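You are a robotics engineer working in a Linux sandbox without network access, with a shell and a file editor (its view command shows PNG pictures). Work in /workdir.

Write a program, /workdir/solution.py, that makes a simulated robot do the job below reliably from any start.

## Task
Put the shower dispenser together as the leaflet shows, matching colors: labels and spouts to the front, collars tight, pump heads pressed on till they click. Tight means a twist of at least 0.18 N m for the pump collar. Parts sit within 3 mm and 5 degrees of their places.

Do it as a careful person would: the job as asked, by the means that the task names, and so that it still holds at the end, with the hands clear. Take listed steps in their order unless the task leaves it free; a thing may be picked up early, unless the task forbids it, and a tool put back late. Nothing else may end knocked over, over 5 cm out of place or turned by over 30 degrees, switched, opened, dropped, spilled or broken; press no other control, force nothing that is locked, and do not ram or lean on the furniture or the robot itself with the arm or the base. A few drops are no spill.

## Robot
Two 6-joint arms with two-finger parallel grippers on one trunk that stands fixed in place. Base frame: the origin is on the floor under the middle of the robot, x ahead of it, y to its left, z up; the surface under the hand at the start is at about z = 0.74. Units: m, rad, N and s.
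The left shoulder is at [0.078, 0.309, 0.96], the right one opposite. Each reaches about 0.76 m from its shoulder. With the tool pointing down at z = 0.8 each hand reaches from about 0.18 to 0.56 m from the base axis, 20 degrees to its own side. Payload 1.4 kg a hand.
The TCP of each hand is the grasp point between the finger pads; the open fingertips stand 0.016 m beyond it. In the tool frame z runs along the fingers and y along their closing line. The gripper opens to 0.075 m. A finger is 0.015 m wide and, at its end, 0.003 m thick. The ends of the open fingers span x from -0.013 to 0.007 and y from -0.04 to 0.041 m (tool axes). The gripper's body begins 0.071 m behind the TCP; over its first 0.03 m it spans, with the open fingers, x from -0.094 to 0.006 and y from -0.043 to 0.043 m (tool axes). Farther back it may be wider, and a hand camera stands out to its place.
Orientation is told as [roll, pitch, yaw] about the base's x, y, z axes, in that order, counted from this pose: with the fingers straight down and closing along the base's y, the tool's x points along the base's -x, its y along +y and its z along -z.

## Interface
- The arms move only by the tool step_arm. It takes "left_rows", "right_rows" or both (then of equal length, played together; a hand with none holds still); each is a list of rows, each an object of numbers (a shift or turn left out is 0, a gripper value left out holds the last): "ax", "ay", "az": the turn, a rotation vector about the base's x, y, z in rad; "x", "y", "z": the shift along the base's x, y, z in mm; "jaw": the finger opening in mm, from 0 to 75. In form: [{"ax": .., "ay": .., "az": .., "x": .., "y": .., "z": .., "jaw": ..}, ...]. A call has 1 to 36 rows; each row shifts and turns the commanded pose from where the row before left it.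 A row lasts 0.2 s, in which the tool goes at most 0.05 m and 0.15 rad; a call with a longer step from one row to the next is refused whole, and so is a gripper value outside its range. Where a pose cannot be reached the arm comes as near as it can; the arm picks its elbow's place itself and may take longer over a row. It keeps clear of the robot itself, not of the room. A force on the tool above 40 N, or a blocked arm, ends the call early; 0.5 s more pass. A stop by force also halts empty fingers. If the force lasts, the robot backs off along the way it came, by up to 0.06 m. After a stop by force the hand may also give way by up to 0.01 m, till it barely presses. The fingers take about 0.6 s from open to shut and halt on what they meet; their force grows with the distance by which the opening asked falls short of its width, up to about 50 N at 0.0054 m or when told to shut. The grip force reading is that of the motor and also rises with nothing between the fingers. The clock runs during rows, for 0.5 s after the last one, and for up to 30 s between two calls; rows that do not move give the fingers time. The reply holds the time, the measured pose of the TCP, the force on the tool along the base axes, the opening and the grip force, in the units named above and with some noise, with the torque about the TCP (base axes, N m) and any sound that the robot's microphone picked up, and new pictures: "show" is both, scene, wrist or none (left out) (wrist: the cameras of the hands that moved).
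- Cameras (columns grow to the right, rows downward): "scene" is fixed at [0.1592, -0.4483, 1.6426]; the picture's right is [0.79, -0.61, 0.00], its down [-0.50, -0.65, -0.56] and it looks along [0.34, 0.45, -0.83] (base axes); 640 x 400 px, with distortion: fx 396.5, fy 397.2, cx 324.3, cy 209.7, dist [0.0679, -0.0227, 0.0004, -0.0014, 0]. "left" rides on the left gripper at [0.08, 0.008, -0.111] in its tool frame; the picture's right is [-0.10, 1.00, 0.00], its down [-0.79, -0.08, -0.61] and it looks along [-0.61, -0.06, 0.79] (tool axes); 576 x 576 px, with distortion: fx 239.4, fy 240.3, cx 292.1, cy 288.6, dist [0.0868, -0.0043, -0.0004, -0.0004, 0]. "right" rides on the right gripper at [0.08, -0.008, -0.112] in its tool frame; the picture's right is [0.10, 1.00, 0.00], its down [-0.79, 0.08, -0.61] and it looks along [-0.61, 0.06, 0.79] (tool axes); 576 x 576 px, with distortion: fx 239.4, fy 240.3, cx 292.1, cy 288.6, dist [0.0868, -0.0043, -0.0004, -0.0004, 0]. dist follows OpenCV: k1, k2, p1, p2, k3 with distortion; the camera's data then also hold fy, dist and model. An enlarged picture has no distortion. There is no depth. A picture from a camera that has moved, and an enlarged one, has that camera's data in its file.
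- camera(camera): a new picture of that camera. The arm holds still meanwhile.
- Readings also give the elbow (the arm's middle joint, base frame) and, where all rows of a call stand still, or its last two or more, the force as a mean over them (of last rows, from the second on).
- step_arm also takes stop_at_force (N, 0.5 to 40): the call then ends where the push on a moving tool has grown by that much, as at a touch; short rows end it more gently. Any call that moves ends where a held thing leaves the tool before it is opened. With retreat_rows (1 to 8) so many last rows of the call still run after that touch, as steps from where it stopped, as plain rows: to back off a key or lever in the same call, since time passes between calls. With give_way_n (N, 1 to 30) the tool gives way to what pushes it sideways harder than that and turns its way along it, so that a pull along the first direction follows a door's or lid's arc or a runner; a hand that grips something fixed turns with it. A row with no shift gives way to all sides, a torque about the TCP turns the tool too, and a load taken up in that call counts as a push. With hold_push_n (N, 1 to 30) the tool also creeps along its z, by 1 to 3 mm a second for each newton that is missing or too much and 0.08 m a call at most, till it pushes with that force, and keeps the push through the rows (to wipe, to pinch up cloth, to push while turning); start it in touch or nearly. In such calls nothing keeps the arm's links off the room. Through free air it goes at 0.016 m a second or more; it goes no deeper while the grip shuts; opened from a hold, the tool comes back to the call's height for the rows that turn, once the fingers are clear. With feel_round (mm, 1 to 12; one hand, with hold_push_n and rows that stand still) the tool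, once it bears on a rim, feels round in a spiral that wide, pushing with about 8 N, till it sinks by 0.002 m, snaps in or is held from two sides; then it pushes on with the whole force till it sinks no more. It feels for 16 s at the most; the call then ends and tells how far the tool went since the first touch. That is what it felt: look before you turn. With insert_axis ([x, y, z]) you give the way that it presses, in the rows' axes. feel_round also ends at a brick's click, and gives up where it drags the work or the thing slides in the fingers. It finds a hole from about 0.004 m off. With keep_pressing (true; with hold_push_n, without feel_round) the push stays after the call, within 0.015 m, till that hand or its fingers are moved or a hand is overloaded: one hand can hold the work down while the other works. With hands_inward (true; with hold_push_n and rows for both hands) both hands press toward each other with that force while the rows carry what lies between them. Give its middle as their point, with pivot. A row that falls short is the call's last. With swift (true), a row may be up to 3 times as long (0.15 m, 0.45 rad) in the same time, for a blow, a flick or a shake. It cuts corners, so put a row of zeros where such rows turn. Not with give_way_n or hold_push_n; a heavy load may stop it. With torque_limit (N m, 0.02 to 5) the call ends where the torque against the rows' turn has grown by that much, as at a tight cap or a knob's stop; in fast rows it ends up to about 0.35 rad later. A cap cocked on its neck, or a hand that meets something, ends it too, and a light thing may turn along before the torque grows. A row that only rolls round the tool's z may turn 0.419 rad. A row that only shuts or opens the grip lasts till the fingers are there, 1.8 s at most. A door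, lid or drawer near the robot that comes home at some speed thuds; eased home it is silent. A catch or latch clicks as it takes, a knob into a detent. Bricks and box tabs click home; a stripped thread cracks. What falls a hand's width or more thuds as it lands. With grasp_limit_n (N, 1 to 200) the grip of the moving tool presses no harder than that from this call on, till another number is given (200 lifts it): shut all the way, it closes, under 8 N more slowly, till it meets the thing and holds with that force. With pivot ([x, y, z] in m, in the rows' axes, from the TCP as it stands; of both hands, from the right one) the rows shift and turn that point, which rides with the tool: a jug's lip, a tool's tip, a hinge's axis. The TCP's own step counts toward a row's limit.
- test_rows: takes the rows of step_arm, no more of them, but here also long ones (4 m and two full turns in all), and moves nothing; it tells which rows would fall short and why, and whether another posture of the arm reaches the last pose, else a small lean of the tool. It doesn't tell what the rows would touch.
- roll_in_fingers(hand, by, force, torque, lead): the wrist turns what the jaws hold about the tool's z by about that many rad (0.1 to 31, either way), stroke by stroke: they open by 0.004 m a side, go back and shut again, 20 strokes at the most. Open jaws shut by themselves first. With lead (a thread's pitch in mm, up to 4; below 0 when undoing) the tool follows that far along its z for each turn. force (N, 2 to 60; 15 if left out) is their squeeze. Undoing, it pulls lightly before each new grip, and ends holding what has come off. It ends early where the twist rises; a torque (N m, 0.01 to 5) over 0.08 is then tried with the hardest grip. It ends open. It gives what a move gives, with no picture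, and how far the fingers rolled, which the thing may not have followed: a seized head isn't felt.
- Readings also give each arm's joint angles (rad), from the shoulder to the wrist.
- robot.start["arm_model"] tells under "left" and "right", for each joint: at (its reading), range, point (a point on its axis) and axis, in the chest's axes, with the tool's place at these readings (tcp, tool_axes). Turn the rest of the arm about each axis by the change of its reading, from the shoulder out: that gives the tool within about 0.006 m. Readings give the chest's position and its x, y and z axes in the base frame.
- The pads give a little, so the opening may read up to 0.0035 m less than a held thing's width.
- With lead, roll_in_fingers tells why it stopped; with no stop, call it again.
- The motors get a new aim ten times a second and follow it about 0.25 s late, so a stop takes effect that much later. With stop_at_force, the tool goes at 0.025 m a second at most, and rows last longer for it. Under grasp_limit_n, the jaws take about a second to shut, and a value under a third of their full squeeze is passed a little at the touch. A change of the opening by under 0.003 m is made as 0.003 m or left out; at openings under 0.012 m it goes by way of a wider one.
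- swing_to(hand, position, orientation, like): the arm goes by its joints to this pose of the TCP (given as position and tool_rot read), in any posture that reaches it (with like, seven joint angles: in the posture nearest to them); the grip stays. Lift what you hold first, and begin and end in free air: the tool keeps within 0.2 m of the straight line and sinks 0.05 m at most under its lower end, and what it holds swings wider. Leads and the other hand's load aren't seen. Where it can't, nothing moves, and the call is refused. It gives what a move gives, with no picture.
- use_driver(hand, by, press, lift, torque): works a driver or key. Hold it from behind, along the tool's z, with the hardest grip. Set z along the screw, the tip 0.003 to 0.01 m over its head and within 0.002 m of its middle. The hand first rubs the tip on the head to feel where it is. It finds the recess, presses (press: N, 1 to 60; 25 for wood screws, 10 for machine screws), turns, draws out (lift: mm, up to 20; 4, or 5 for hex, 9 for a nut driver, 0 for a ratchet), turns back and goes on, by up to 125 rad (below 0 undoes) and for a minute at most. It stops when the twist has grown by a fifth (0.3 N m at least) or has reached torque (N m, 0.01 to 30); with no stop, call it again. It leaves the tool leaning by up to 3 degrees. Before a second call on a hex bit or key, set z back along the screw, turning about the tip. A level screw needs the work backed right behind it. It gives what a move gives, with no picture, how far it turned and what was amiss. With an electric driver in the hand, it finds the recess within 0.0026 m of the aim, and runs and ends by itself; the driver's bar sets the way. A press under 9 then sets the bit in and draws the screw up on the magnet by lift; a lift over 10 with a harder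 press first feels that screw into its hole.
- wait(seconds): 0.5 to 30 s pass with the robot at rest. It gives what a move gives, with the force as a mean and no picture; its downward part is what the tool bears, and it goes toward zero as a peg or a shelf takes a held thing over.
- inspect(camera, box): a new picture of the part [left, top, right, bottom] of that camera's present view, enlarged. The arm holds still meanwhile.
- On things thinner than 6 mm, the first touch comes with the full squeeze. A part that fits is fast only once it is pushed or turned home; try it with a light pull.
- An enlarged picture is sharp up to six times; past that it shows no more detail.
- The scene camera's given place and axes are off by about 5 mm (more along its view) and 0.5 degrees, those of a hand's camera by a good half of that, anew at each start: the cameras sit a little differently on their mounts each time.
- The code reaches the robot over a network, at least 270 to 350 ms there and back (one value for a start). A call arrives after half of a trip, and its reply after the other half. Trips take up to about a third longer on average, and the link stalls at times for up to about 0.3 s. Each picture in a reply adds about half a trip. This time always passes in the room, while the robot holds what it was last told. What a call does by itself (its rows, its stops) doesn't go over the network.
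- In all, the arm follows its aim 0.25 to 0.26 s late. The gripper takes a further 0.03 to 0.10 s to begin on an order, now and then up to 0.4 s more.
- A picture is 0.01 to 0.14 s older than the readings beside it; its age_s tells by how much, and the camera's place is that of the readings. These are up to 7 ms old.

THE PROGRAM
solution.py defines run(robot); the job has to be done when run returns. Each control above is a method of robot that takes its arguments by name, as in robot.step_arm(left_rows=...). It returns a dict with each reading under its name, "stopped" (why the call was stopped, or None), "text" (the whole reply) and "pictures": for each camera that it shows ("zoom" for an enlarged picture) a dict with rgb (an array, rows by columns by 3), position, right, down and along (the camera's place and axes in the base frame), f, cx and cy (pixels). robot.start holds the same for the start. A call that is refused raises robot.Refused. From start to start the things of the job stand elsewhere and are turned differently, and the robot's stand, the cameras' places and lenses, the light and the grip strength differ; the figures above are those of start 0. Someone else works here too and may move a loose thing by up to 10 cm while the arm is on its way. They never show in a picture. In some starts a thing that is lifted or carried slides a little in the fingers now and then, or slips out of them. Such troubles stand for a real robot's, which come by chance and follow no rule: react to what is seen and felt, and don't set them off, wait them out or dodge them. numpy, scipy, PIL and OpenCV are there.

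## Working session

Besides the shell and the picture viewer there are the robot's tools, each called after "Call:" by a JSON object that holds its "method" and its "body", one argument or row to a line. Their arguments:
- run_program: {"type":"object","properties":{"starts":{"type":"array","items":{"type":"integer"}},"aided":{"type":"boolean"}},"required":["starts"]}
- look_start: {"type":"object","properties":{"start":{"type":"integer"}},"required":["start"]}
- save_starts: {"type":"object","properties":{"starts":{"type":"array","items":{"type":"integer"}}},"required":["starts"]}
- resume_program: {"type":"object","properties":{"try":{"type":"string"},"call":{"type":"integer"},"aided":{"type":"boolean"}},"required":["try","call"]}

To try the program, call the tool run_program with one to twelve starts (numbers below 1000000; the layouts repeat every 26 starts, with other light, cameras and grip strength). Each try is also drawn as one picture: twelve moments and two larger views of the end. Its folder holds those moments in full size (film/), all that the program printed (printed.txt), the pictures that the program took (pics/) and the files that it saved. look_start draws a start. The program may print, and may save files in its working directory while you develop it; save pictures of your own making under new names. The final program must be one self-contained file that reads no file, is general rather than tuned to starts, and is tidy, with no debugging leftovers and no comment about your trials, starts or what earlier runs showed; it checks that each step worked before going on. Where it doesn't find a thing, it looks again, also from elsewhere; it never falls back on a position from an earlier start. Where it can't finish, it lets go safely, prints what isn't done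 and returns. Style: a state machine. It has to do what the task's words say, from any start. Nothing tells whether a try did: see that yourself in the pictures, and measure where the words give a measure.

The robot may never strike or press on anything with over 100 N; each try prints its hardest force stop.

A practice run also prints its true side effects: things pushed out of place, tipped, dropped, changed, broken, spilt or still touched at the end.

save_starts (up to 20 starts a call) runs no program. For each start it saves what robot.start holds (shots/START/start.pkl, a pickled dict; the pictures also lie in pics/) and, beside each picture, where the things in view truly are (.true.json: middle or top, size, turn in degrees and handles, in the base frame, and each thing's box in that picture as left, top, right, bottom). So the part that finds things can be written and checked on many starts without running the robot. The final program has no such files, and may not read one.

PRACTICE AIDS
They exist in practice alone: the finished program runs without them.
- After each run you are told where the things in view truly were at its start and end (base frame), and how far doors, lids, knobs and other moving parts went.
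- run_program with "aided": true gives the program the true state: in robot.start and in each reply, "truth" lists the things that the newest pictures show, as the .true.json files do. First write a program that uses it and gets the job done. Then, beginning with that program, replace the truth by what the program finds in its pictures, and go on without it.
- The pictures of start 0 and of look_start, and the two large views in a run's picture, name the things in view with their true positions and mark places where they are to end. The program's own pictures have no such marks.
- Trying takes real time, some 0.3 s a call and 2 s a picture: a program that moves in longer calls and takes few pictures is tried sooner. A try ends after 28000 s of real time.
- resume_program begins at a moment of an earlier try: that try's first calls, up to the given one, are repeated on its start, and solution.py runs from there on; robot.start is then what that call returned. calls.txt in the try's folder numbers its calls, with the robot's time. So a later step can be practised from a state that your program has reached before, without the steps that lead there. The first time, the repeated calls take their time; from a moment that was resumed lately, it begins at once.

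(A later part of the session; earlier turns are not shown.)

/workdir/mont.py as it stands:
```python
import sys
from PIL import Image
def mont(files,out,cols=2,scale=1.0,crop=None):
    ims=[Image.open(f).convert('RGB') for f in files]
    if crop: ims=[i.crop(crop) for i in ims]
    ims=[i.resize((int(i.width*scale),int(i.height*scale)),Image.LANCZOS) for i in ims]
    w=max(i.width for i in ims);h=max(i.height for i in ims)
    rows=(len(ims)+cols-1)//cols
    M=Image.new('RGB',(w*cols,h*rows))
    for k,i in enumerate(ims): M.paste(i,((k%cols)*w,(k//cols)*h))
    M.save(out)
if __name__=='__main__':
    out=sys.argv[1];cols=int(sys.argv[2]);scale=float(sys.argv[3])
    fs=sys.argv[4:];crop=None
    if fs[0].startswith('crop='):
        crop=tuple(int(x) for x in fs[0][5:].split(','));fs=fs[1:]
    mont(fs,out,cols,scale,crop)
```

View /workdir/v/a.png

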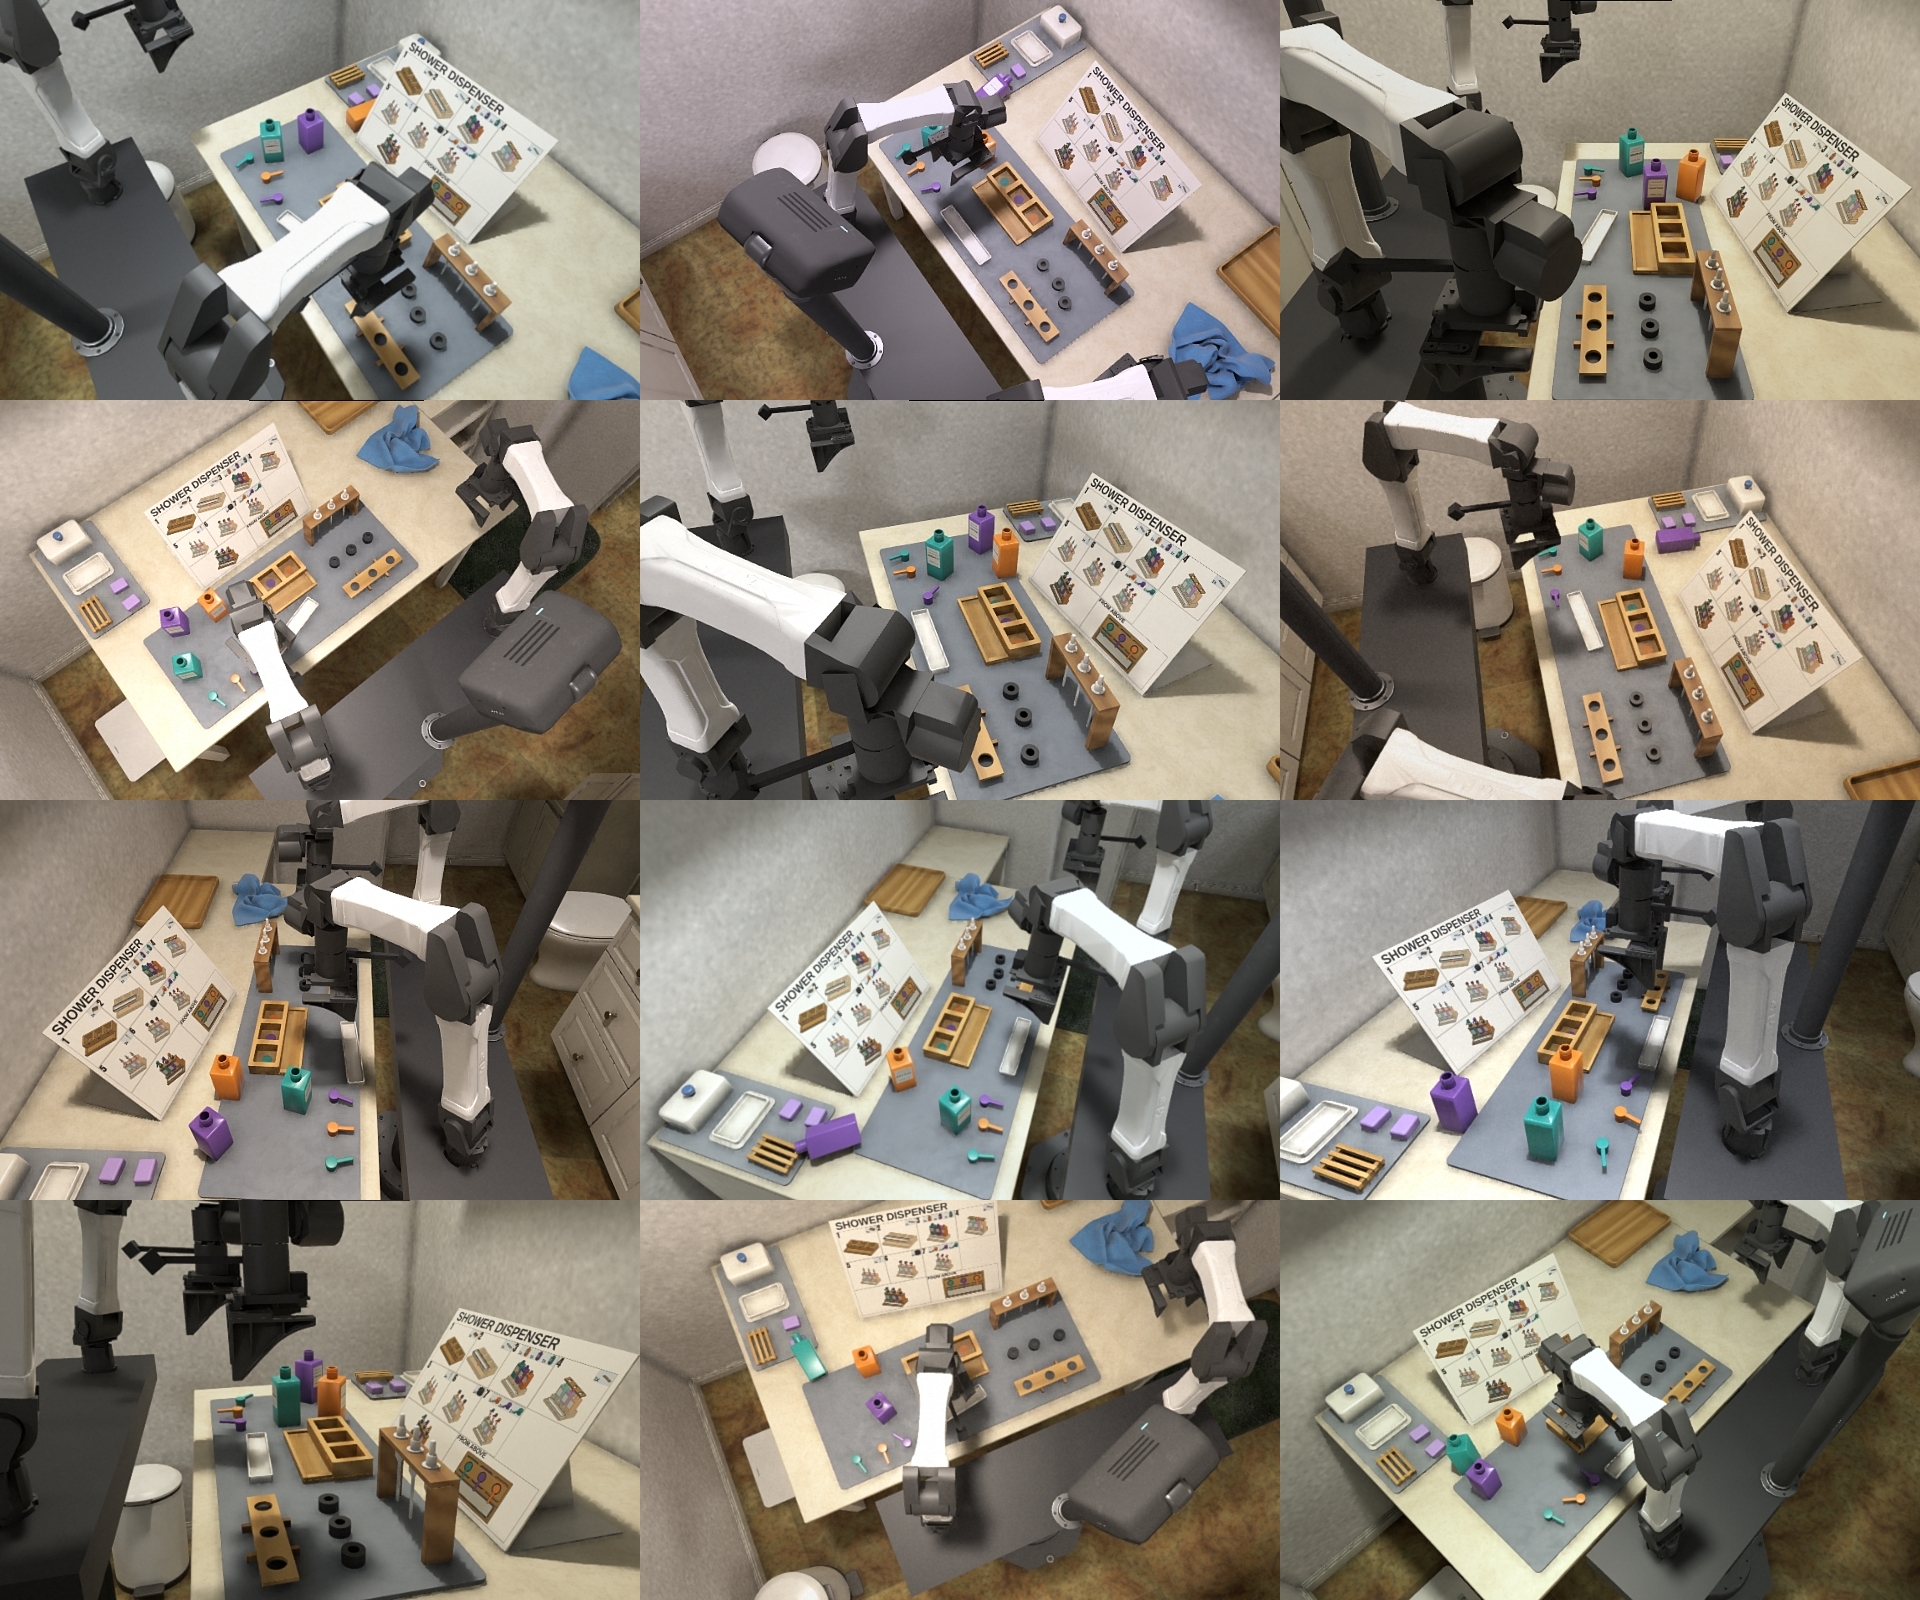

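```bash
cd /workdir; cat > kin0.py <<'EOF'
import pickle,numpy as np
from scipy.spatial.transform import Rotation as Rot
np.set_printoptions(precision=5,suppress=True)
def fk(m,q):
    T=np.eye(4);pts=[]
    for a,p,ax,qq in zip(m['at'],m['point'],m['axis'],q):
        ax=np.array(ax);p=np.array(p)
        if np.linalg.norm(ax)<.5: pts.append(None);continue
        ax=ax/np.linalg.norm(ax)
        pts.append((T[:3,:3]@p+T[:3,3],T[:3,:3]@ax))
        R=Rot.from_rotvec(ax*(qq-a)).as_matrix();M=np.eye(4);M[:3,:3]=R;M[:3,3]=p-R@p
        T=T@M
    return T[:3,:3]@np.array(m['tcp'])+T[:3,3],T[:3,:3]@np.array(m['tool_axes']).T,pts
for s in (0,1,5):
  st=pickle.load(open(f'shots/{s}/start.pkl','rb'))
  for h in ('left','right'):
    m=st['arm_model'][h]
    p,R,pts=fk(m,[0,0,0,np.pi/2,np.pi/2,np.pi/2,0])
    print(s,h,p,R.round(4).tolist())
    if s==0:
        for x in pts: print('  ',x)
    c=st['pictures'][h]
    Rt=Rot.from_euler('xyz',st[h+'_tool_rot']).as_matrix()@np.diag([-1,1,-1.])
    print('  cam',Rt.T@(c['position']-st[h+'_position']),Rt.T@c['right'],Rt.T@c['down'],Rt.T@c['along'],{k:v for k,v in c.items() if k in('f','fy','cx','cy','dist','model')})
EOF
python3 kin0.py
python3 - <<'EOF'
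import json
for s in range(13):
    th={}
    for c in ['scene','left','right']:
        for t in json.load(open(f'/workdir/shots/{s}/pics/000_{c}.true.json'))['things']:
            th[t['name']]=t
    b=th['bamboo neck yoke']['centre'];bx=b[0]+.095;by=b[1]+.255
    print(s,round(bx,3),round(by,3),[(t['name'][7:11],round(t['centre'][0]-bx,3),round(t['centre'][1]-by,3),t['centre'][2],t['tilt']) for n,t in th.items() if 'bottle' in n])
EOF
```

```text
0 left [0.28106 0.29995 0.08373] [[-1.0, 0.0, 0.0], [0.0, 1.0, 0.0], [-0.0001, 0.0001, -1.0]]
   (array([ 0.06  ,  0.3   , -0.0409]), array([ 0.,  0., -1.]))
   (array([0.08   , 0.29998, 0.     ]), array([0.00009, 1.     , 0.     ]))
   None
   (array([0.08   , 0.29998, 0.26399]), array([0.00009, 1.     , 0.     ]))
   (array([0.325  , 0.29996, 0.32398]), array([ 0.00009,  1.     , -0.     ]))
   (array([0.36448, 0.3    , 0.25002]), array([ 1.     , -0.00009,  0.00002]))
   (array([0.32502, 0.30001, 0.21467]), array([-0.00003, -0.00003,  1.     ]))
  cam [ 0.07925  0.00729 -0.11121] [-0.09603  0.99538  0.00229] [-0.78707 -0.07452 -0.61238] [-0.60939 -0.06057  0.79058] {'f': 239.4, 'cx': 292.1, 'cy': 288.6, 'fy': 240.3, 'dist': array([ 0.0868, -0.0043, -0.0004, -0.0004,  0.    ]), 'model': 'radial'}
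0 right [ 0.28101 -0.30002  0.08368] [[-1.0, -0.0, -0.0], [-0.0, 1.0, 0.0], [-0.0001, 0.0001, -1.0]]
   (array([ 0.06  , -0.3   , -0.0409]), array([0., 0., 1.]))
   (array([ 0.07999, -0.29999, -0.     ]), array([-0.00004,  1.     ,  0.     ]))
   None
   (array([ 0.08002, -0.29995,  0.26403]), array([-0.00004,  1.     , -0.     ]))
   (array([ 0.325  , -0.29999,  0.32398]), array([-0.00004,  1.     ,  0.     ]))
   (array([ 0.36452, -0.29995,  0.25004]), array([-1.     , -0.00006, -0.00005]))
   (array([ 0.32503, -0.29996,  0.21476]), array([-0.00002,  0.00004, -1.     ]))
  cam [ 0.07959 -0.00775 -0.1118 ] [0.09734 0.9952  0.00125] [-0.78695  0.07774 -0.61204] [-0.60931  0.05852  0.79071] {'f': 239.4, 'cx': 292.1, 'cy': 288.6, 'fy': 240.3, 'dist': array([ 0.0868, -0.0043, -0.0004, -0.0004,  0.    ]), 'model': 'radial'}
1 left [0.28101 0.30005 0.08368] [[-1.0, 0.0001, 0.0001], [0.0, 1.0, 0.0001], [-0.0001, 0.0, -1.0]]
  cam [ 0.07954  0.00762 -0.11156] [-0.0974   0.99526 -0.00117] [-0.78664 -0.07763 -0.61257] [-0.6097  -0.05865  0.79048] {'f': 239.4, 'cx': 292.1, 'cy': 288.6, 'fy': 240.3, 'dist': array([ 0.0868, -0.0043, -0.0004, -0.0004,  0.    ]), 'model': 'radial'}
1 right [ 0.28106 -0.30004  0.08374] [[-1.0, 0.0, -0.0], [0.0, 1.0, -0.0], [0.0, -0.0, -1.0]]
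  cam [ 0.07948 -0.00765 -0.11169] [0.09747 0.99528 0.00067] [-0.78768  0.07755 -0.61112] [-0.60824  0.05902  0.79147] {'f': 239.4, 'cx': 292.1, 'cy': 288.6, 'fy': 240.3, 'dist': array([ 0.0868, -0.0043, -0.0004, -0.0004,  0.    ]), 'model': 'radial'}
5 left [0.28101 0.29996 0.08375] [[-1.0, -0.0, 0.0], [-0.0, 1.0, -0.0001], [0.0, -0.0001, -1.0]]
  cam [ 0.07983  0.0089  -0.1114 ] [-0.09891  0.99508  0.00043] [-0.78697 -0.07788 -0.61198] [-0.60894 -0.06092  0.79084] {'f': 239.4, 'cx': 292.1, 'cy': 288.6, 'fy': 240.3, 'dist': array([ 0.0868, -0.0043, -0.0004, -0.0004,  0.    ]), 'model': 'radial'}
5 right [ 0.28103 -0.30003  0.08367] [[-1.0, 0.0001, -0.0], [0.0001, 1.0, -0.0], [0.0, -0.0, -1.0]]
  cam [ 0.08033 -0.00761 -0.11185] [0.09808 0.99513 0.00091] [-0.78706  0.07809 -0.61188] [-0.60908  0.05935  0.7909 ] {'f': 239.4, 'cx': 292.1, 'cy': 288.6, 'fy': 240.3, 'dist': array([ 0.0868, -0.0043, -0.0004, -0.0004,  0.    ]), 'model': 'radial'}
0 0.548 -0.02 [('sham', -0.012, 0.328, 0.812, 0), ('cond', 0.015, 0.23, 0.812, 0), ('body', 0.116, 0.193, 0.812, 0)]
1 0.498 -0.02 [('sham', -0.036, 0.303, 0.812, 0), ('cond', 0.068, 0.28, 0.812, 0), ('body', 0.264, 0.277, 0.766, 90)]
2 0.448 0.13 [('sham', -0.023, 0.287, 0.812, 0), ('cond', 0.218, 0.321, 0.785, 70), ('body', 0.065, 0.168, 0.812, 0)]
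3 0.498 0.03 [('sham', -0.005, 0.314, 0.812, 0), ('cond', 0.044, 0.147, 0.812, 0), ('body', 0.139, 0.193, 0.812, 0)]
4 0.498 0.08 [('sham', -0.003, 0.326, 0.812, 0), ('cond', 0.124, 0.283, 0.812, 0), ('body', 0.098, 0.173, 0.812, 0)]
5 0.548 -0.02 [('sham', -0.025, 0.232, 0.812, 0), ('cond', 0.113, 0.31, 0.812, 0), ('body', 0.136, 0.189, 0.812, 0)]
6 0.498 0.08 [('sham', 0.01, 0.296, 0.812, 0), ('cond', 0.272, 0.271, 0.766, 90), ('body', 0.108, 0.194, 0.812, 0)]
7 0.398 -0.02 [('sham', -0.018, 0.179, 0.812, 0), ('cond', 0.144, 0.287, 0.812, 0), ('body', 0.14, 0.154, 0.812, 0)]
8 0.448 -0.02 [('sham', -0.036, 0.251, 0.812, 0), ('cond', 0.209, 0.388, 0.779, 87), ('body', 0.123, 0.192, 0.812, 0)]
9 0.398 0.03 [('sham', -0.006, 0.308, 0.812, 0), ('cond', 0.187, 0.298, 0.804, 0), ('body', 0.006, 0.171, 0.812, 0)]
10 0.448 -0.02 [('sham', 0.003, 0.182, 0.812, 0), ('cond', 0.085, 0.324, 0.812, 0), ('body', 0.101, 0.158, 0.812, 0)]
11 0.398 0.13 [('sham', 0.217, 0.338, 0.785, 70), ('cond', -0.007, 0.205, 0.812, 0), ('body', 0.129, 0.194, 0.812, 0)]
12 0.398 0.13 [('sham', 0.18, 0.318, 0.81, 11), ('cond', 0.089, 0.327, 0.812, 0), ('body', 0.149, 0.183, 0.812, 0)]
```

Call:
{"method": "look_start", "body": {
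  "start": 7
}}

```text
time_s: 0.0
left_position: [0.2688, 0.0602, 0.9948]
left_tool_rot: [-0.002, -0.017, -0.003]
left_contact_force: [0.3, 0.6, -0.1]
left_torque: [-0.01, 0.01, 0.06]
left_gripper_width: 0.075
left_grasp_force: 0.1
left_joint angles: [0.764, 0.284, 0.0, 1.436, 1.407, 1.581, 0.759]
left_elbow: [0.1279, 0.2351, 1.2129]
right_position: [0.3171, -0.2343, 0.9941]
right_tool_rot: [0.012, -0.003, 0.002]
right_contact_force: [0.4, 0.1, -0.1]
right_torque: [0.02, 0.01, -0.02]
right_gripper_width: 0.075
right_grasp_force: 0.1
right_joint angles: [0.209, 0.133, 0.0, 1.628, 1.375, 1.56, 0.208]
right_elbow: [0.114, -0.2891, 1.222]
chest position: [0.0, -0.0002, 0.9601]
chest axes: [[1.0, 0.0, 0.0], [0.0, 1.0, 0.0], [0.0, 0.0, 1.0]]
pictures: runs/003_start7/pics/000_scene.png, runs/003_start7/pics/000_right.png, runs/003_start7/pics/000_left.png
```

```bash
cd /workdir; mkdir -p dev; cat > solution.py <<'EOF'
import os,sys,time
def run(robot):
    print(os.getcwd(), os.listdir('.'), os.path.exists('/workdir/mont.py'), __file__ if '__file__' in globals() else None)
    r=robot.step_arm(left_rows=[{'z':10}]*3,show='wrist')
    print(r['text']); print({k:v for k,v in r.items() if k not in('text','pictures','truth')})
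    r=robot.test_rows(left_rows=[{'x':500}]);print(r)
    r=robot.test_rows(left_rows=[{'x':50}]);print(r)
    r=robot.camera(camera='left');print(r['text'],r.keys())
    r=robot.inspect(camera='left',box=[240,240,336,336]);print(r['text'],r.keys(),r['pictures']['zoom']['rgb'].shape,{k:v for k,v in r['pictures']['zoom'].items() if k!='rgb'})
    r=robot.inspect(camera='left',box=[0,0,576,576]);print(r['text'],r.keys(),r['pictures']['zoom']['rgb'].shape,{k:v for k,v in r['pictures']['zoom'].items() if k!='rgb'})
    r=robot.inspect(camera='left',box=[100,200,400,300]);print(r['text'],r.keys(),r['pictures']['zoom']['rgb'].shape,{k:v for k,v in r['pictures']['zoom'].items() if k!='rgb'})
    r=robot.wait(seconds=0.5);print(r['text'])
    open('x.txt','w').write('hi')
EOF
```

```text
(no output)
```

Call:
{"method": "run_program", "body": {
  "starts": [7]
}}

```text
start 7: the program ran to its end; ended at 6 s after 8 calls; force stops 0; side effects: none; picture: runs/004_start7/film.png
truly, at the start (base frame, m): square shampoo bottle middle [0.38, 0.159, 0.812], turned -104.0 degrees; dip tube pump middle [0.508, -0.23, 0.831], turned -90.0 degrees; square conditioner bottle middle [0.542, 0.267, 0.812], turned 58.0 degrees; dip tube pump middle [0.508, -0.28, 0.831], turned -90.0 degrees; square body wash bottle middle [0.538, 0.134, 0.812], turned -4.0 degrees; dip tube pump middle [0.508, -0.33, 0.831], turned -90.0 degrees; bamboo neck yoke middle [0.303, -0.275, 0.763], turned -90.0 degrees; long drip trough middle [0.258, 0.011, 0.755], turned 97.0 degrees; pump collar middle [0.396, -0.217, 0.757], turned -135.0 degrees; teal pump head middle [0.282, 0.296, 0.759], turned -75.0 degrees; pump collar middle [0.403, -0.275, 0.757], turned -90.0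 degrees; purple pump head middle [0.282, 0.151, 0.759], turned -110.0 degrees; pump collar middle [0.403, -0.34, 0.757], turned -90.0 degrees; orange pump head middle [0.281, 0.225, 0.759], turned -90.0 degrees; dispenser board middle [0.398, -0.02, 0.803], turned -90.0 degrees; bamboo dispenser holder middle [0.443, -0.02, 0.766], turned -90.0 degrees
truly, at the end (base frame, m): square shampoo bottle middle [0.38, 0.159, 0.812], turned -104.0 degrees; dip tube pump middle [0.508, -0.23, 0.831], turned -90.0 degrees; square conditioner bottle middle [0.542, 0.267, 0.812], turned 58.0 degrees; dip tube pump middle [0.508, -0.28, 0.831], turned -90.0 degrees; square body wash bottle middle [0.538, 0.134, 0.812], turned -4.0 degrees; dip tube pump middle [0.508, -0.33, 0.831], turned -90.0 degrees; bamboo neck yoke middle [0.303, -0.275, 0.763], turned -90.0 degrees; long drip trough middle [0.258, 0.011, 0.755], turned 97.0 degrees; pump collar middle [0.396, -0.217, 0.757], turned -135.0 degrees; teal pump head middle [0.282, 0.296, 0.759], turned -75.0 degrees; pump collar middle [0.403, -0.275, 0.757], turned -90.0 degrees; purple pump head middle [0.282, 0.151, 0.759], turned -110.0 degrees; pump collar middle [0.403, -0.34, 0.757], turned -90.0 degrees; orange pump head middle [0.281, 0.225, 0.759], turned -90.0 degrees; dispenser board middle [0.398, -0.02, 0.803], turned -90.0 degrees; bamboo dispenser holder middle [0.443, -0.02, 0.766], turned -90.0 degrees
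ort: row 1 (row 1: joint 4 at its end (1 is at the shoulder); short by 0.041 m and 0.0 rad; no clear posture reaches the last pose from here; it does with the tool turned by [-0.262, 0.0, 0.0] rad about the base axes)', 'left hand would fall short': 'row 1 (row 1: joint 4 at its end (1 is at the shoulder); short by 0.041 m and 0.0 rad; no clear posture reaches the last pose from here; it does with the tool turned by [-0.262, 0.0, 0.0] rad about the base axes)', 'pictures': {}}
taken dict_keys(['stopped', 'text', 'taken', 'pictures'])
6.02 times; it has an f, cx and cy of its own dict_keys(['stopped', 'text', '6.02 times; it has an f, cx and cy of its own', 'pictures']) (576, 576, 3) {'position': array([0.1875, 0.0692, 1.1346]), 'right': array([ 0.1017,  0.9948, -0.0067]), 'down': array([ 0.772 , -0.0746,  0.6313]), 'along': array([ 0.6274, -0.0693, -0.7755]), 'f': 1441.1, 'cx': 312.1, 'cy': 291.5, 'age_s': 0.124}
1.10 times; it has an f, cx and cy of its own dict_keys(['stopped', 'text', '1.10 times; it has an f, cx and cy of its own', 'pictures']) (576, 576, 3) {'position': array([0.1875, 0.0692, 1.1346]), 'right': array([ 0.1017,  0.9948, -0.0068]), 'down': array([ 0.772 , -0.0746,  0.6313]), 'along': array([ 0.6275, -0.0694, -0.7755]), 'f': 262.9, 'cx': 291.1, 'cy': 288.1, 'age_s': 0.13}
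1.99 times; it has an f, cx and cy of its own dict_keys(['stopped', 'text', '1.99 times; it has an f, cx and cy of its own', 'pictures']) (576, 576, 3) {'position': array([0.1875, 0.0692, 1.1347]), 'right': array([ 0.1017,  0.9948, -0.0068]), 'down': array([ 0.7719, -0.0746,  0.6313]), 'along': array([ 0.6275, -0.0694, -0.7755]), 'f': 477.0, 'cx': 364.5, 'cy': 363.3, 'age_s': 0.12}
time_s: 5.5
left_position: [0.2694, 0.0597, 1.0256]
left_tool_rot: [-0.009, -0.024, -0.005]
left_contact_force: [-2.5, 1.7, -2.1]
left_mean force: [-2.02, 1.61, -1.62]
left_torque: [-0.02, -0.02, 0.02]
left_gripper_width: 0.075
left_grasp_force: 0.1
left_joint angles: [0.764, 0.297, 0.0, 1.295, 1.525, 1.581, 0.759]
left_elbow: [0.1301, 0.2329, 1.2118]
right_position: [0.3171, -0.2344, 0.9941]
right_tool_rot: [0.012, -0.003, 0.002]
right_contact_force: [0.6, 0.2, -0.1]
right_mean force: [-0.16, -0.1, -0.07]
right_torque: [0.0, -0.01, -0.02]
right_gripper_width: 0.075
right_grasp_force: 0.1
right_joint angles: [0.209, 0.133, 0.0, 1.628, 1.375, 1.56, 0.208]
right_elbow: [0.114, -0.2891, 1.222]
chest position: [0.0, -0.0002, 0.9601]
chest axes: [[1.0, 0.0, 0.0], [0.0, 1.0, 0.0], [0.0, 0.0, 1.0]]
```

```bash
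cd /workdir; head -c 3500 runs/004_start7/printed.txt; ls runs/004_start7; cat runs/004_start7/calls.txt
```

```text
/workdir/runs/004_start7 ['.link', 'solution.py', 'printed.txt', 'pics'] True solution.py
time_s: 1.3
left_position: [0.2693, 0.0601, 1.0255]
left_tool_rot: [-0.007, -0.023, -0.005]
left_contact_force: [-2.8, 3.8, -3.8]
left_torque: [-0.04, -0.09, 0.02]
left_gripper_width: 0.075
left_grasp_force: 0.0
left_joint angles: [0.763, 0.297, 0.0, 1.297, 1.525, 1.581, 0.759]
left_elbow: [0.1301, 0.2329, 1.2118]
right_position: [0.3171, -0.2344, 0.9941]
right_tool_rot: [0.012, -0.003, 0.002]
right_contact_force: [0.3, -1.0, -0.9]
right_torque: [0.02, -0.02, 0.03]
right_gripper_width: 0.075
right_grasp_force: 0.0
right_joint angles: [0.209, 0.133, 0.0, 1.628, 1.375, 1.56, 0.208]
right_elbow: [0.114, -0.2891, 1.222]
left joints allow a turn about the tool's z of: [0.0, -1.222]
chest position: [0.0, -0.0002, 0.9601]
chest axes: [[1.0, 0.0, 0.0], [0.0, 1.0, 0.0], [0.0, 0.0, 1.0]]
{'stopped': None, 'time_s': 1.3, 'left_position': [0.2693, 0.0601, 1.0255], 'left_tool_rot': [-0.007, -0.023, -0.005], 'left_contact_force': [-2.8, 3.8, -3.8], 'left_torque': [-0.04, -0.09, 0.02], 'left_gripper_width': 0.075, 'left_grasp_force': 0.0, 'left_joint angles': [0.763, 0.297, 0.0, 1.297, 1.525, 1.581, 0.759], 'left_elbow': [0.1301, 0.2329, 1.2118], 'right_position': [0.3171, -0.2344, 0.9941], 'right_tool_rot': [0.012, -0.003, 0.002], 'right_contact_force': [0.3, -1.0, -0.9], 'right_torque': [0.02, -0.02, 0.03], 'right_gripper_width': 0.075, 'right_grasp_force': 0.0, 'right_joint angles': [0.209, 0.133, 0.0, 1.628, 1.375, 1.56, 0.208], 'right_elbow': [0.114, -0.2891, 1.222], "left joints allow a turn about the tool's z of": [0.0, -1.222], 'chest position': [0.0, -0.0002, 0.9601], 'chest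 axes': [[1.0, 0.0, 0.0], [0.0, 1.0, 0.0], [0.0, 0.0, 1.0]]}
{'stopped': None, 'text': 'left hand would fall short: row 1 (row 1: joint 4 at its end (1 is at the shoulder); short by 0.49 m and 0.0 rad; no clear posture reaches the last pose from here)', 'left hand would fall short': 'row 1 (row 1: joint 4 at its end (1 is at the shoulder); short by 0.49 m and 0.0 rad; no clear posture reaches the last pose from here)', 'pictures': {}}
{'stopped': None, 'text': 'left hand would fall short: row 1 (row 1: joint 4 at its end (1 is at the shoulder); short by 0.041 m and 0.0 rad; no clear posture reaches the last pose from here; it does with the tool turned by [-0.262, 0.0, 0.0] rad about the base axes)', 'left hand would fall short': 'row 1 (row 1: joint 4 at its end (1 is at the shoulder); short by 0.041 m and 0.0 rad; no clear posture reaches the last pose from here; it does with the tool turned by [-0.262, 0.0, 0.0] rad about the base axes)', 'pictures': {}}
taken dict_keys(['stopped', 'text', 'taken', 'pictures'])
6.02 times; it has an f, cx and cy of its own dict_keys(['stopped', 'text', '6.02 times; it has an f, cx and cy of its own', 'pictures']) (576, 576, 3) {'position': array([0.1875, 0.0692, 1.1346]), 'right': array([ 0.1017,  0.9948, -0.0067]), 'down': array([ 0.772 , -0.0746,  0.6313]), 'along': array([ 0.6274, -0.0693, -0.7755]), 'f': 1441.1, 'cx': 312.1, 'cy': 291.5, 'age_s': 0.124}
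1.10 times; it has an f, cx and cy of its own dict_keys(['stopped', 'text', '1.10 times; it has an f, cx and cy of its own', 'pictures']) (576, 576, 3) {'position': array([0.1875, 0.0692, 1.1346]), 'right': array([ 0.1017,  0.9948, -0.0068]), 'down': array([ 0.772 , -0.0746,  0.6313]), 'along': array([ 0.6275, -0.0694, -0.7755]), 'f': 262.9, 'cx': 291.1, 'cy': 288.1, 'age_s': 0.13}
1.99 times; itcalls.txt
film
film.png
pics
printed.txt
solution.py
x.txt
1 1.3 s step_arm
2 1.8 s test_rows
3 2.2 s test_rows
4 2.5 s camera
5 3.0 s inspect
6 3.5 s inspect
7 4.0 s inspect
8 5.5 s wait
```

```bash
cd /workdir; cat > dev/kin.py <<'EOF'
import numpy as np
from scipy.spatial.transform import Rotation

DOWN = np.diag([-1.0, 1.0, -1.0])
SIDE = {'left': 1.0, 'right': -1.0}
UPPER, FORE, WRIST = 0.264, np.array([0.245, 0.06]), 0.074
TCP = np.array([0.044, 0.0, 0.1663])
LOW = np.array([-2.5, -1.536, 0.035, -1.536, -1.536, -2.059])
HIGH = np.array([2.5, 2.059, 3.054, 1.536, 1.536, 2.059])

def rot(v):
    return Rotation.from_rotvec(v).as_matrix()
def rotvec(R):
    return Rotation.from_matrix(R).as_rotvec()
def rx(a): c, s = np.cos(a), np.sin(a); return np.array([[1, 0, 0], [0, c, -s], [0, s, c]])
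def ry(a): c, s = np.cos(a), np.sin(a); return np.array([[c, 0, s], [0, 1, 0], [-s, 0, c]])
def rz(a): c, s = np.cos(a), np.sin(a); return np.array([[c, -s, 0], [s, c, 0], [0, 0, 1]])
def pose(R=None, p=(0, 0, 0)):
    T = np.eye(4)
    if R is not None: T[:3, :3] = R
    T[:3, 3] = p
    return T
def inv(T):
    return pose(T[:3, :3].T, -T[:3, :3].T @ T[:3, 3])
def tool(p, yaw=0.0, lean=0.0, roll=0.0):
    return pose(rz(yaw) @ ry(-lean) @ rz(roll) @ DOWN, p)
def read_pose(r, hand):
    return pose(Rotation.from_euler('xyz', r[hand + '_tool_rot']).as_matrix() @ DOWN, r[hand + '_position'])
def read_joints(r, hand):
    q, s = r[hand + '_joint angles'], SIDE[hand]
    return np.array([-s * q[0], q[1], q[3], q[4], s * (q[5] - np.pi / 2), s * q[6]])
def fk(hand, q, full=False):
    base = np.array([0.06, 0.3 * SIDE[hand], 0.96])
    Z = rz(q[0])
    sh = base + Z @ [0.02, 0, 0]
    el = sh + Z @ ry(q[1]) @ [0, 0, UPPER]
    w1 = el + Z @ ry(q[1] + q[2] - np.pi / 2) @ [FORE[0], 0, FORE[1]]
    A = Z @ ry(q[1] + q[2] + q[3] - np.pi)
    w2 = w1 + A @ [0, 0, -WRIST]
    R = A @ rx(q[4]) @ rz(q[5]) @ DOWN
    T = pose(R, w2 + R @ TCP)
    if full:
        return T, np.array([base, sh, el, w1, w2, w2]), np.array([[0, 0, 1], Z[:, 1], Z[:, 1], Z[:, 1], A[:, 0], -R[:, 2]])
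    return T
def ik(hand, T):
    """Joints for poses (..., 4, 4) and how far they are from any limit (rad; negative: out of reach)."""
    R, p = T[..., :3, :3], T[..., :3, 3]
    w = p - R @ TCP - [0.06, 0.3 * SIDE[hand], 0.96]
    yaw = np.arctan2(w[..., 1], w[..., 0])
    c, s = np.cos(yaw)[..., None], np.sin(yaw)[..., None]
    M = R @ DOWN
    m0, m1, m2 = c * M[..., 0, :] + s * M[..., 1, :], -s * M[..., 0, :] + c * M[..., 1, :], M[..., 2, :]
    pitch = np.arctan2(m0[..., 2], m2[..., 2])
    b = -np.arcsin(np.clip(m1[..., 2], -1, 1))
    roll = np.arctan2(m1[..., 0], m1[..., 1])
    r = np.hypot(w[..., 0], w[..., 1]) - 0.02 + WRIST * np.sin(pitch)
    z = w[..., 2] + WRIST * np.cos(pitch)
    fore, bend = np.hypot(*FORE), np.arctan2(FORE[1], FORE[0])
    d = np.hypot(r, z)
    k = (d * d - UPPER ** 2 - fore ** 2) / (2 * UPPER * fore)
    e = np.arccos(np.clip(k, -1, 1))
    q1 = np.arctan2(r, z) - np.arctan2(fore * np.sin(e), UPPER + fore * np.cos(e))
    q2 = e + bend
    q = np.stack([yaw, q1, q2, pitch + np.pi - q1 - q2, b, roll], -1)
    margin = np.minimum(np.minimum(q - LOW, HIGH - q).min(-1), (UPPER + fore - d) / 0.1)
    return q, margin
EOF
cat > t.py <<'EOF'
import sys;sys.path.insert(0,'dev')
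from kin import *
import pickle
np.set_printoptions(precision=4,suppress=True,linewidth=200)
for s in (0,7):
  st=pickle.load(open(f'shots/{s}/start.pkl','rb'))
  for h in SIDE:
    q=read_joints(st,h);T=read_pose(st,h)
    print(q,ik(h,T),np.abs(fk(h,q)-T).max())
rng=np.random.default_rng(0)
for i in range(5):
    q=rng.uniform(-1,1,6)*[1,.5,.5,1,1,2]+[0,.5,1.4,0,0,0]
    print(np.abs(ik('left',fk('left',q))[0]-q).max())
# reach: min lean for radial distance r and height z (roll 0) with margin .1
for z in (0.76,0.8,0.85,0.88,0.92,0.96,1.0,1.03,1.06):
    row=[]
    for r in np.arange(0.2,0.8,0.05):
        ok=[l for l in range(-60,121,2) if ik('left',tool([0.06+r,0.3,z],0,np.radians(l)))[1]>0.1]
        row.append('%4d..%3d'%(min(ok),max(ok)) if ok else '    -    ')
    print(z,' '.join(row))
print('    ',' '.join('%9.2f'%r for r in np.arange(0.2,0.8,0.05)))
EOF
python3 t.py
```

```text
[ 0.496   0.106   1.665   1.375   0.0172 -0.492 ] (array([ 0.4953,  0.1063,  1.6648,  1.3762,  0.019 , -0.4923]), np.float64(0.1598351582951527)) 0.0019886081857349667
[ 0.264   0.204   1.538   1.382   0.0118 -0.262 ] (array([ 0.2632,  0.2058,  1.5371,  1.383 ,  0.0124, -0.2612]), np.float64(0.15303527091385716)) 0.0019368399886644516
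[-0.764   0.284   1.436   1.407   0.0102  0.759 ] (array([-0.7642,  0.2841,  1.438 ,  1.4058,  0.0103,  0.7611]), np.float64(0.13015146269810773)) 0.0019147696883278068
[ 0.209   0.133   1.628   1.375   0.0108 -0.208 ] (array([ 0.2091,  0.1329,  1.6271,  1.3762,  0.0111, -0.2071]), np.float64(0.15982552865825017)) 0.000988804628676375
9.992007221626409e-16
8.881784197001252e-16
4.440892098500626e-16
5.551115123125783e-16
4.440892098500626e-16
0.76  -56.. 28  -46.. 38  -36.. 54  -28.. 60  -18.. 66   -6.. 70    6.. 76   18.. 82   30.. 88   42.. 96   56..110     -         -    
0.8  -52.. 32  -42.. 42  -34.. 54  -24.. 66  -16.. 70   -6.. 74    6.. 80   18.. 84   30.. 90   42.. 98   56..118   82.. 94     -    
0.85  -44.. 42  -36.. 48  -26.. 58  -18.. 74  -12.. 76   -2.. 80   10.. 84   22.. 88   32.. 94   44..100   58..112   78..106     -    
0.88  -38.. 50  -30.. 54  -22.. 62  -16.. 74   -8.. 80    0.. 84   12.. 86   24.. 92   34.. 96   46..102   60..114   78..110     -    
0.92  -26.. 62  -22.. 62  -16.. 68  -10.. 80   -2.. 86    4.. 88   16.. 92   26.. 96   38..100   48..106   62..116   80..116     -    
0.96  -14.. 68  -12.. 72   -8.. 76   -2.. 86    4.. 92   10.. 94   20.. 96   30..100   40..104   52..110   64..118   82..118     -    
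1.0   -2.. 72   -2.. 82    2.. 84    4.. 92   10.. 98   16.. 98   24..100   36..104   46..108   56..114   68..120   86..120     -    
1.03    8.. 76    6.. 90    8.. 92   10..100   14..102   20..102   30..104   38..108   48..110   60..116   72..120   90..120     -    
1.06   16.. 82   14.. 98   14.. 98   16..108   20..106   24..106   34..108   44..110   52..114   62..120   74..120   94..120     -    
          0.20      0.25      0.30      0.35      0.40      0.45      0.50      0.55      0.60      0.65      0.70      0.75      0.80
```

```bash
cd /workdir; df -h . /tmp | cat; cat > dev/rec.py <<'EOF'
"""Development only: records every call and reply."""
import pickle, cv2, numpy as np
def pack(r):
    r = dict(r)
    ps = {}
    for k, p in (r.get('pictures') or {}).items():
        p = dict(p); p['png'] = cv2.imencode('.png', p.pop('rgb'), [cv2.IMWRITE_PNG_COMPRESSION, 1])[1]; ps[k] = p
    r['pictures'] = ps
    return r
def unpack(r):
    r = dict(r); ps = {}
    for k, p in r['pictures'].items():
        p = dict(p); p['rgb'] = cv2.imdecode(p.pop('png'), 1); ps[k] = p
    r['pictures'] = ps
    return r
class Rec:
    def __init__(self, robot, path='rec.pkl'):
        self._r = robot; self.Refused = robot.Refused; self.start = robot.start
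        self._f = open(path, 'wb'); self.n = 0; self.tag = None; self.last = robot.start
        self._put('start', {}, robot.start)
    def _put(self, name, kw, r):
        pickle.dump((self.n, name, kw, pack(r), self.tag), self._f); self._f.flush()
    def __getattr__(self, name):
        def call(**kw):
            self.n += 1
            r = getattr(self._r, name)(**kw)
            self._put(name, kw, r); self.last = r
            return r
        return call
def load(path):
    out = []
    with open(path, 'rb') as f:
        while True:
            try: out.append(pickle.load(f))
            except EOFError: return out
EOF
cat > dev/simple.py <<'EOF'
from kin import *
class Arm:
    def __init__(self, robot, hand):
        self.robot, self.hand = robot, hand
        self.cmd = read_pose(robot.start, hand); self.r = robot.start
    @property
    def at(self): return read_pose(self.r, self.hand)
    def rows(self, T, speed=0.04, turn=0.12, n=None):
        d = T[:3, 3] - self.cmd[:3, 3]; v = rotvec(T[:3, :3] @ self.cmd[:3, :3].T)
        n = n or max(1, int(np.ceil(max(np.linalg.norm(d) / speed, np.linalg.norm(v) / turn))))
        self.cmd = T.copy()
        return [dict(x=d[0]*1e3/n, y=d[1]*1e3/n, z=d[2]*1e3/n, ax=v[0]/n, ay=v[1]/n, az=v[2]/n) for _ in range(n)]
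    def play(self, rows, **kw):
        for i in range(0, len(rows), 36):
            self.r = self.robot.step_arm(**{self.hand + '_rows': [{k: float(v) for k, v in r.items()} for r in rows[i:i+36]]}, **kw)
            if self.r['stopped']: print('STOP', self.r['stopped'])
        return self.r
    def go(self, T, speed=0.04, hold=1, **kw):
        m = ik(self.hand, T)[1]
        if m < 0: print('unreachable', m)
        return self.play(self.rows(T, speed) + [{'x': 0}] * hold, **kw)
    def jaw(self, w, **kw): return self.play([{'jaw': w}], **kw)
    def err(self, T=None):
        T = self.cmd if T is None else T
        A = self.at
        return np.r_[(A[:3, 3] - T[:3, 3]) * 1e3, np.degrees(rotvec(A[:3, :3] @ T[:3, :3].T))].round(2)
    def errq(self):
        return np.degrees(ik(self.hand, self.at)[0] - ik(self.hand, self.cmd)[0]).round(2)
def pix(pic, P):
    d = np.array(P) - pic['position']
    return np.array([pic['cx'] + pic['f'] * d @ pic['right'] / (d @ pic['along']), pic['cy'] + pic['f'] * d @ pic['down'] / (d @ pic['along'])])
EOF
cat > solution.py <<'EOF'
import sys;sys.path.insert(0,'/workdir/dev')
from simple import *
from rec import Rec
np.set_printoptions(precision=4,suppress=True,linewidth=200)
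d=np.radians
def run(robot):
    robot=Rec(robot)
    L,R=Arm(robot,'left'),Arm(robot,'right')
    L.go(tool([0.25,0.45,1.0],0.3,d(20)));print(L.err(),L.errq())
    R.go(tool([0.42,-0.15,0.96],d(25),d(35)));print(R.err(),R.errq())
    print('zero rows')
    for i in range(3): R.play([{'x':0}]);print(R.err(),R.errq())
    for ax in range(3):
      for st in (1,1,1,1,1,1,1,1,-1,-1,-1,-1,-1,-1,-1,-1,-1,-1,-1,-1,1,1,1,1):
        T=R.cmd.copy();T[ax,3]+=st*1e-3
        R.go(T,hold=0);print(ax,st,R.err(),R.errq(),R.r['right_contact_force'])
    print('big')
    T0=R.cmd.copy()
    for v in ([.03,0,0],[-.03,0,0],[0,.03,0],[0,-.03,0],[0,0,.03],[0,0,-.03]):
        T=T0.copy();T[:3,3]+=v
        R.go(T);R.go(T0);print(v,R.err(),R.errq(),R.r['right_contact_force'])
        R.go(T);R.go(T0,speed=0.003);print('  slow',R.err(),R.errq(),R.r['right_contact_force'])
EOF
```

```text
Filesystem      Size  Used Avail Use% Mounted on
/dev/vda        252G  1.4G   80G   2% /
/dev/vda        252G  1.4G   80G   2% /
```

Call:
{"method": "run_program", "body": {
  "starts": [7],
  "aided": true
}}

```text
start 7: the program ran to its end; ended at 125 s after 101 calls; force stops 0; side effects: none; picture: runs/005_start7/film.png
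truly, at the start (base frame, m): square shampoo bottle middle [0.38, 0.159, 0.812], turned -104.0 degrees; dip tube pump middle [0.508, -0.23, 0.831], turned -90.0 degrees; square conditioner bottle middle [0.542, 0.267, 0.812], turned 58.0 degrees; dip tube pump middle [0.508, -0.28, 0.831], turned -90.0 degrees; square body wash bottle middle [0.538, 0.134, 0.812], turned -4.0 degrees; dip tube pump middle [0.508, -0.33, 0.831], turned -90.0 degrees; bamboo neck yoke middle [0.303, -0.275, 0.763], turned -90.0 degrees; long drip trough middle [0.258, 0.011, 0.755], turned 97.0 degrees; pump collar middle [0.396, -0.217, 0.757], turned -135.0 degrees; teal pump head middle [0.282, 0.296, 0.759], turned -75.0 degrees; pump collar middle [0.403, -0.275, 0.757], turned -90.0 degrees; purple pump head middle [0.282, 0.151, 0.759], turned -110.0 degrees; pump collar middle [0.403, -0.34, 0.757], turned -90.0 degrees; orange pump head middle [0.281, 0.225, 0.759], turned -90.0 degrees; dispenser board middle [0.398, -0.02, 0.803], turned -90.0 degrees; bamboo dispenser holder middle [0.443, -0.02, 0.766], turned -90.0 degrees
truly, at the end (base frame, m): square shampoo bottle middle [0.38, 0.159, 0.812], turned -104.0 degrees; dip tube pump middle [0.508, -0.23, 0.831], turned -90.0 degrees; square conditioner bottle middle [0.542, 0.267, 0.812], turned 58.0 degrees; dip tube pump middle [0.508, -0.28, 0.831], turned -90.0 degrees; square body wash bottle middle [0.538, 0.134, 0.812], turned -4.0 degrees; dip tube pump middle [0.508, -0.33, 0.831], turned -90.0 degrees; bamboo neck yoke middle [0.303, -0.275, 0.763], turned -90.0 degrees; long drip trough middle [0.258, 0.011, 0.755], turned 97.0 degrees; pump collar middle [0.396, -0.217, 0.757], turned -135.0 degrees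; teal pump head middle [0.282, 0.296, 0.759], turned -75.0 degrees; pump collar middle [0.403, -0.275, 0.757], turned -90.0 degrees; purple pump head middle [0.282, 0.151, 0.759], turned -110.0 degrees; pump collar middle [0.403, -0.34, 0.757], turned -90.0 degrees; orange pump head middle [0.281, 0.225, 0.759], turned -90.0 degrees; dispenser board middle [0.398, -0.02, 0.803], turned -90.0 degrees; bamboo dispenser holder middle [0.443, -0.02, 0.766], turned -90.0 degrees
.1  -1.7  -2.7  -0.2   0.21 -0.26] [-0.18  0.18  0.31 -0.22 -0.13 -0.  ] [0.6, 0.8, 0.9]
2 -1 [ 0.1  -1.7  -1.7  -0.2   0.21 -0.26] [-0.18  0.15  0.12  0.01 -0.13 -0.  ] [1.7, 0.4, 0.4]
2 -1 [ 0.1  -1.6  -0.9  -0.2   0.21 -0.26] [-0.17  0.13 -0.05  0.19 -0.14 -0.01] [2.3, 0.9, 1.1]
2 -1 [-0.2  -1.9  -0.6  -0.2   0.21 -0.26] [-0.19  0.04 -0.01  0.25 -0.12  0.01] [0.5, 1.0, 1.4]
2 -1 [-0.5  -1.7  -0.3  -0.2   0.21 -0.26] [-0.14 -0.02 -0.02  0.31 -0.15 -0.03] [1.4, 0.9, 1.8]
2 -1 [-0.2  -1.2   0.6  -0.18  0.16 -0.14] [-0.1   0.01 -0.23  0.45 -0.11  0.03] [3.3, 0.7, 0.7]
2 -1 [-0.2  -1.6   0.5  -0.18  0.16 -0.26] [-0.15 -0.02 -0.18  0.42 -0.15 -0.03] [1.4, 0.8, 1.2]
2 -1 [-0.1  -1.8   0.5  -0.18  0.16 -0.26] [-0.19 -0.02 -0.18  0.42 -0.13  0.  ] [1.6, 1.0, 0.6]
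2 -1 [ 0.1  -1.1   1.8  -0.08 -0.05 -0.14] [-0.11 -0.15 -0.25  0.39 -0.09  0.03] [3.4, 0.1, 1.8]
2 1 [ 0.2  -1.4   0.7  -0.08 -0.05 -0.14] [-0.17 -0.11 -0.04  0.14 -0.06  0.07] [1.5, 0.4, 0.6]
2 1 [ 0.2  -1.4  -0.3  -0.08 -0.05 -0.26] [-0.15 -0.07  0.15 -0.09 -0.14 -0.04] [0.6, 0.2, 1.0]
2 1 [ 0.2  -1.5  -1.3  -0.08 -0.05 -0.26] [-0.16 -0.05  0.35 -0.32 -0.13 -0.02] [0.1, 0.2, 0.1]
2 1 [ 0.2  -1.5  -2.2  -0.08 -0.05 -0.26] [-0.16 -0.01  0.53 -0.52 -0.13 -0.02] [0.9, 0.5, -0.7]
big
[0.03, 0, 0] [ 5.2  -0.5  -1.8   0.14 -0.07  0.16] [-0.49  0.98 -0.6  -0.48  0.46  0.48] [4.3, 0.8, 0.2]
  slow [ 3.   -1.1  -2.4   0.12  0.18  0.34] [-0.52  0.7  -0.25 -0.31  0.64  0.6 ] [4.5, 1.4, 0.6]
[-0.03, 0, 0] [-4.    0.4  -0.9   0.09  0.03 -0.13] [ 0.31 -0.74  1.   -0.28 -0.17 -0.41] [-5.1, -1.0, -2.9]
  slow [-2.9  -1.   -0.8  -0.08 -0.05 -0.49] [ 0.16 -0.65  0.88 -0.26 -0.45 -0.48] [-2.5, -0.9, -0.3]
[0, 0.03, 0] [ 1.5   0.8  -4.2  -0.2   0.21 -0.49] [ 0.17  0.72  0.07 -0.53 -0.46 -0.48] [2.3, 2.6, 0.7]
  slow [ 2.    2.5  -2.5  -0.15 -0.01 -0.52] [ 0.43  0.72 -0.22 -0.47 -0.66 -0.7 ] [3.0, 0.3, 0.1]
[0, -0.03, 0] [-2.7  -1.   -0.8   0.29 -0.06  0.37] [-0.17 -0.71  1.02 -0.46  0.51  0.31] [-1.5, -1.5, 0.3]
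  slow [-2.1  -2.1  -1.4   0.35  0.03  0.44] [-0.45 -0.61  1.02 -0.5   0.78  0.53] [-2.9, -1.1, -1.3]
[0, 0, 0.03] [ 0.5  -1.    4.8   0.54 -0.39  0.5 ] [-0.46 -0.56 -0.26  0.29  0.85  0.58] [-0.2, -0.4, 1.4]
  slow [-0.5  -0.5   4.7   0.47 -0.23  0.44] [-0.3  -0.59 -0.28  0.5   0.71  0.4 ] [-1.2, 0.2, 0.2]
[0, 0, -0.03] [-0.8  -0.6  -7.9  -0.04  0.86  0.44] [-0.26  0.73  0.71 -0.61  0.63  0.41] [-0.3, -0.5, -0.7]
  slow [-0.7  -0.3  -8.7   0.03  0.7   0.44] [-0.22  0.67  1.02 -1.04  0.62  0.38] [-0.3, 0.0, -2.6]
```

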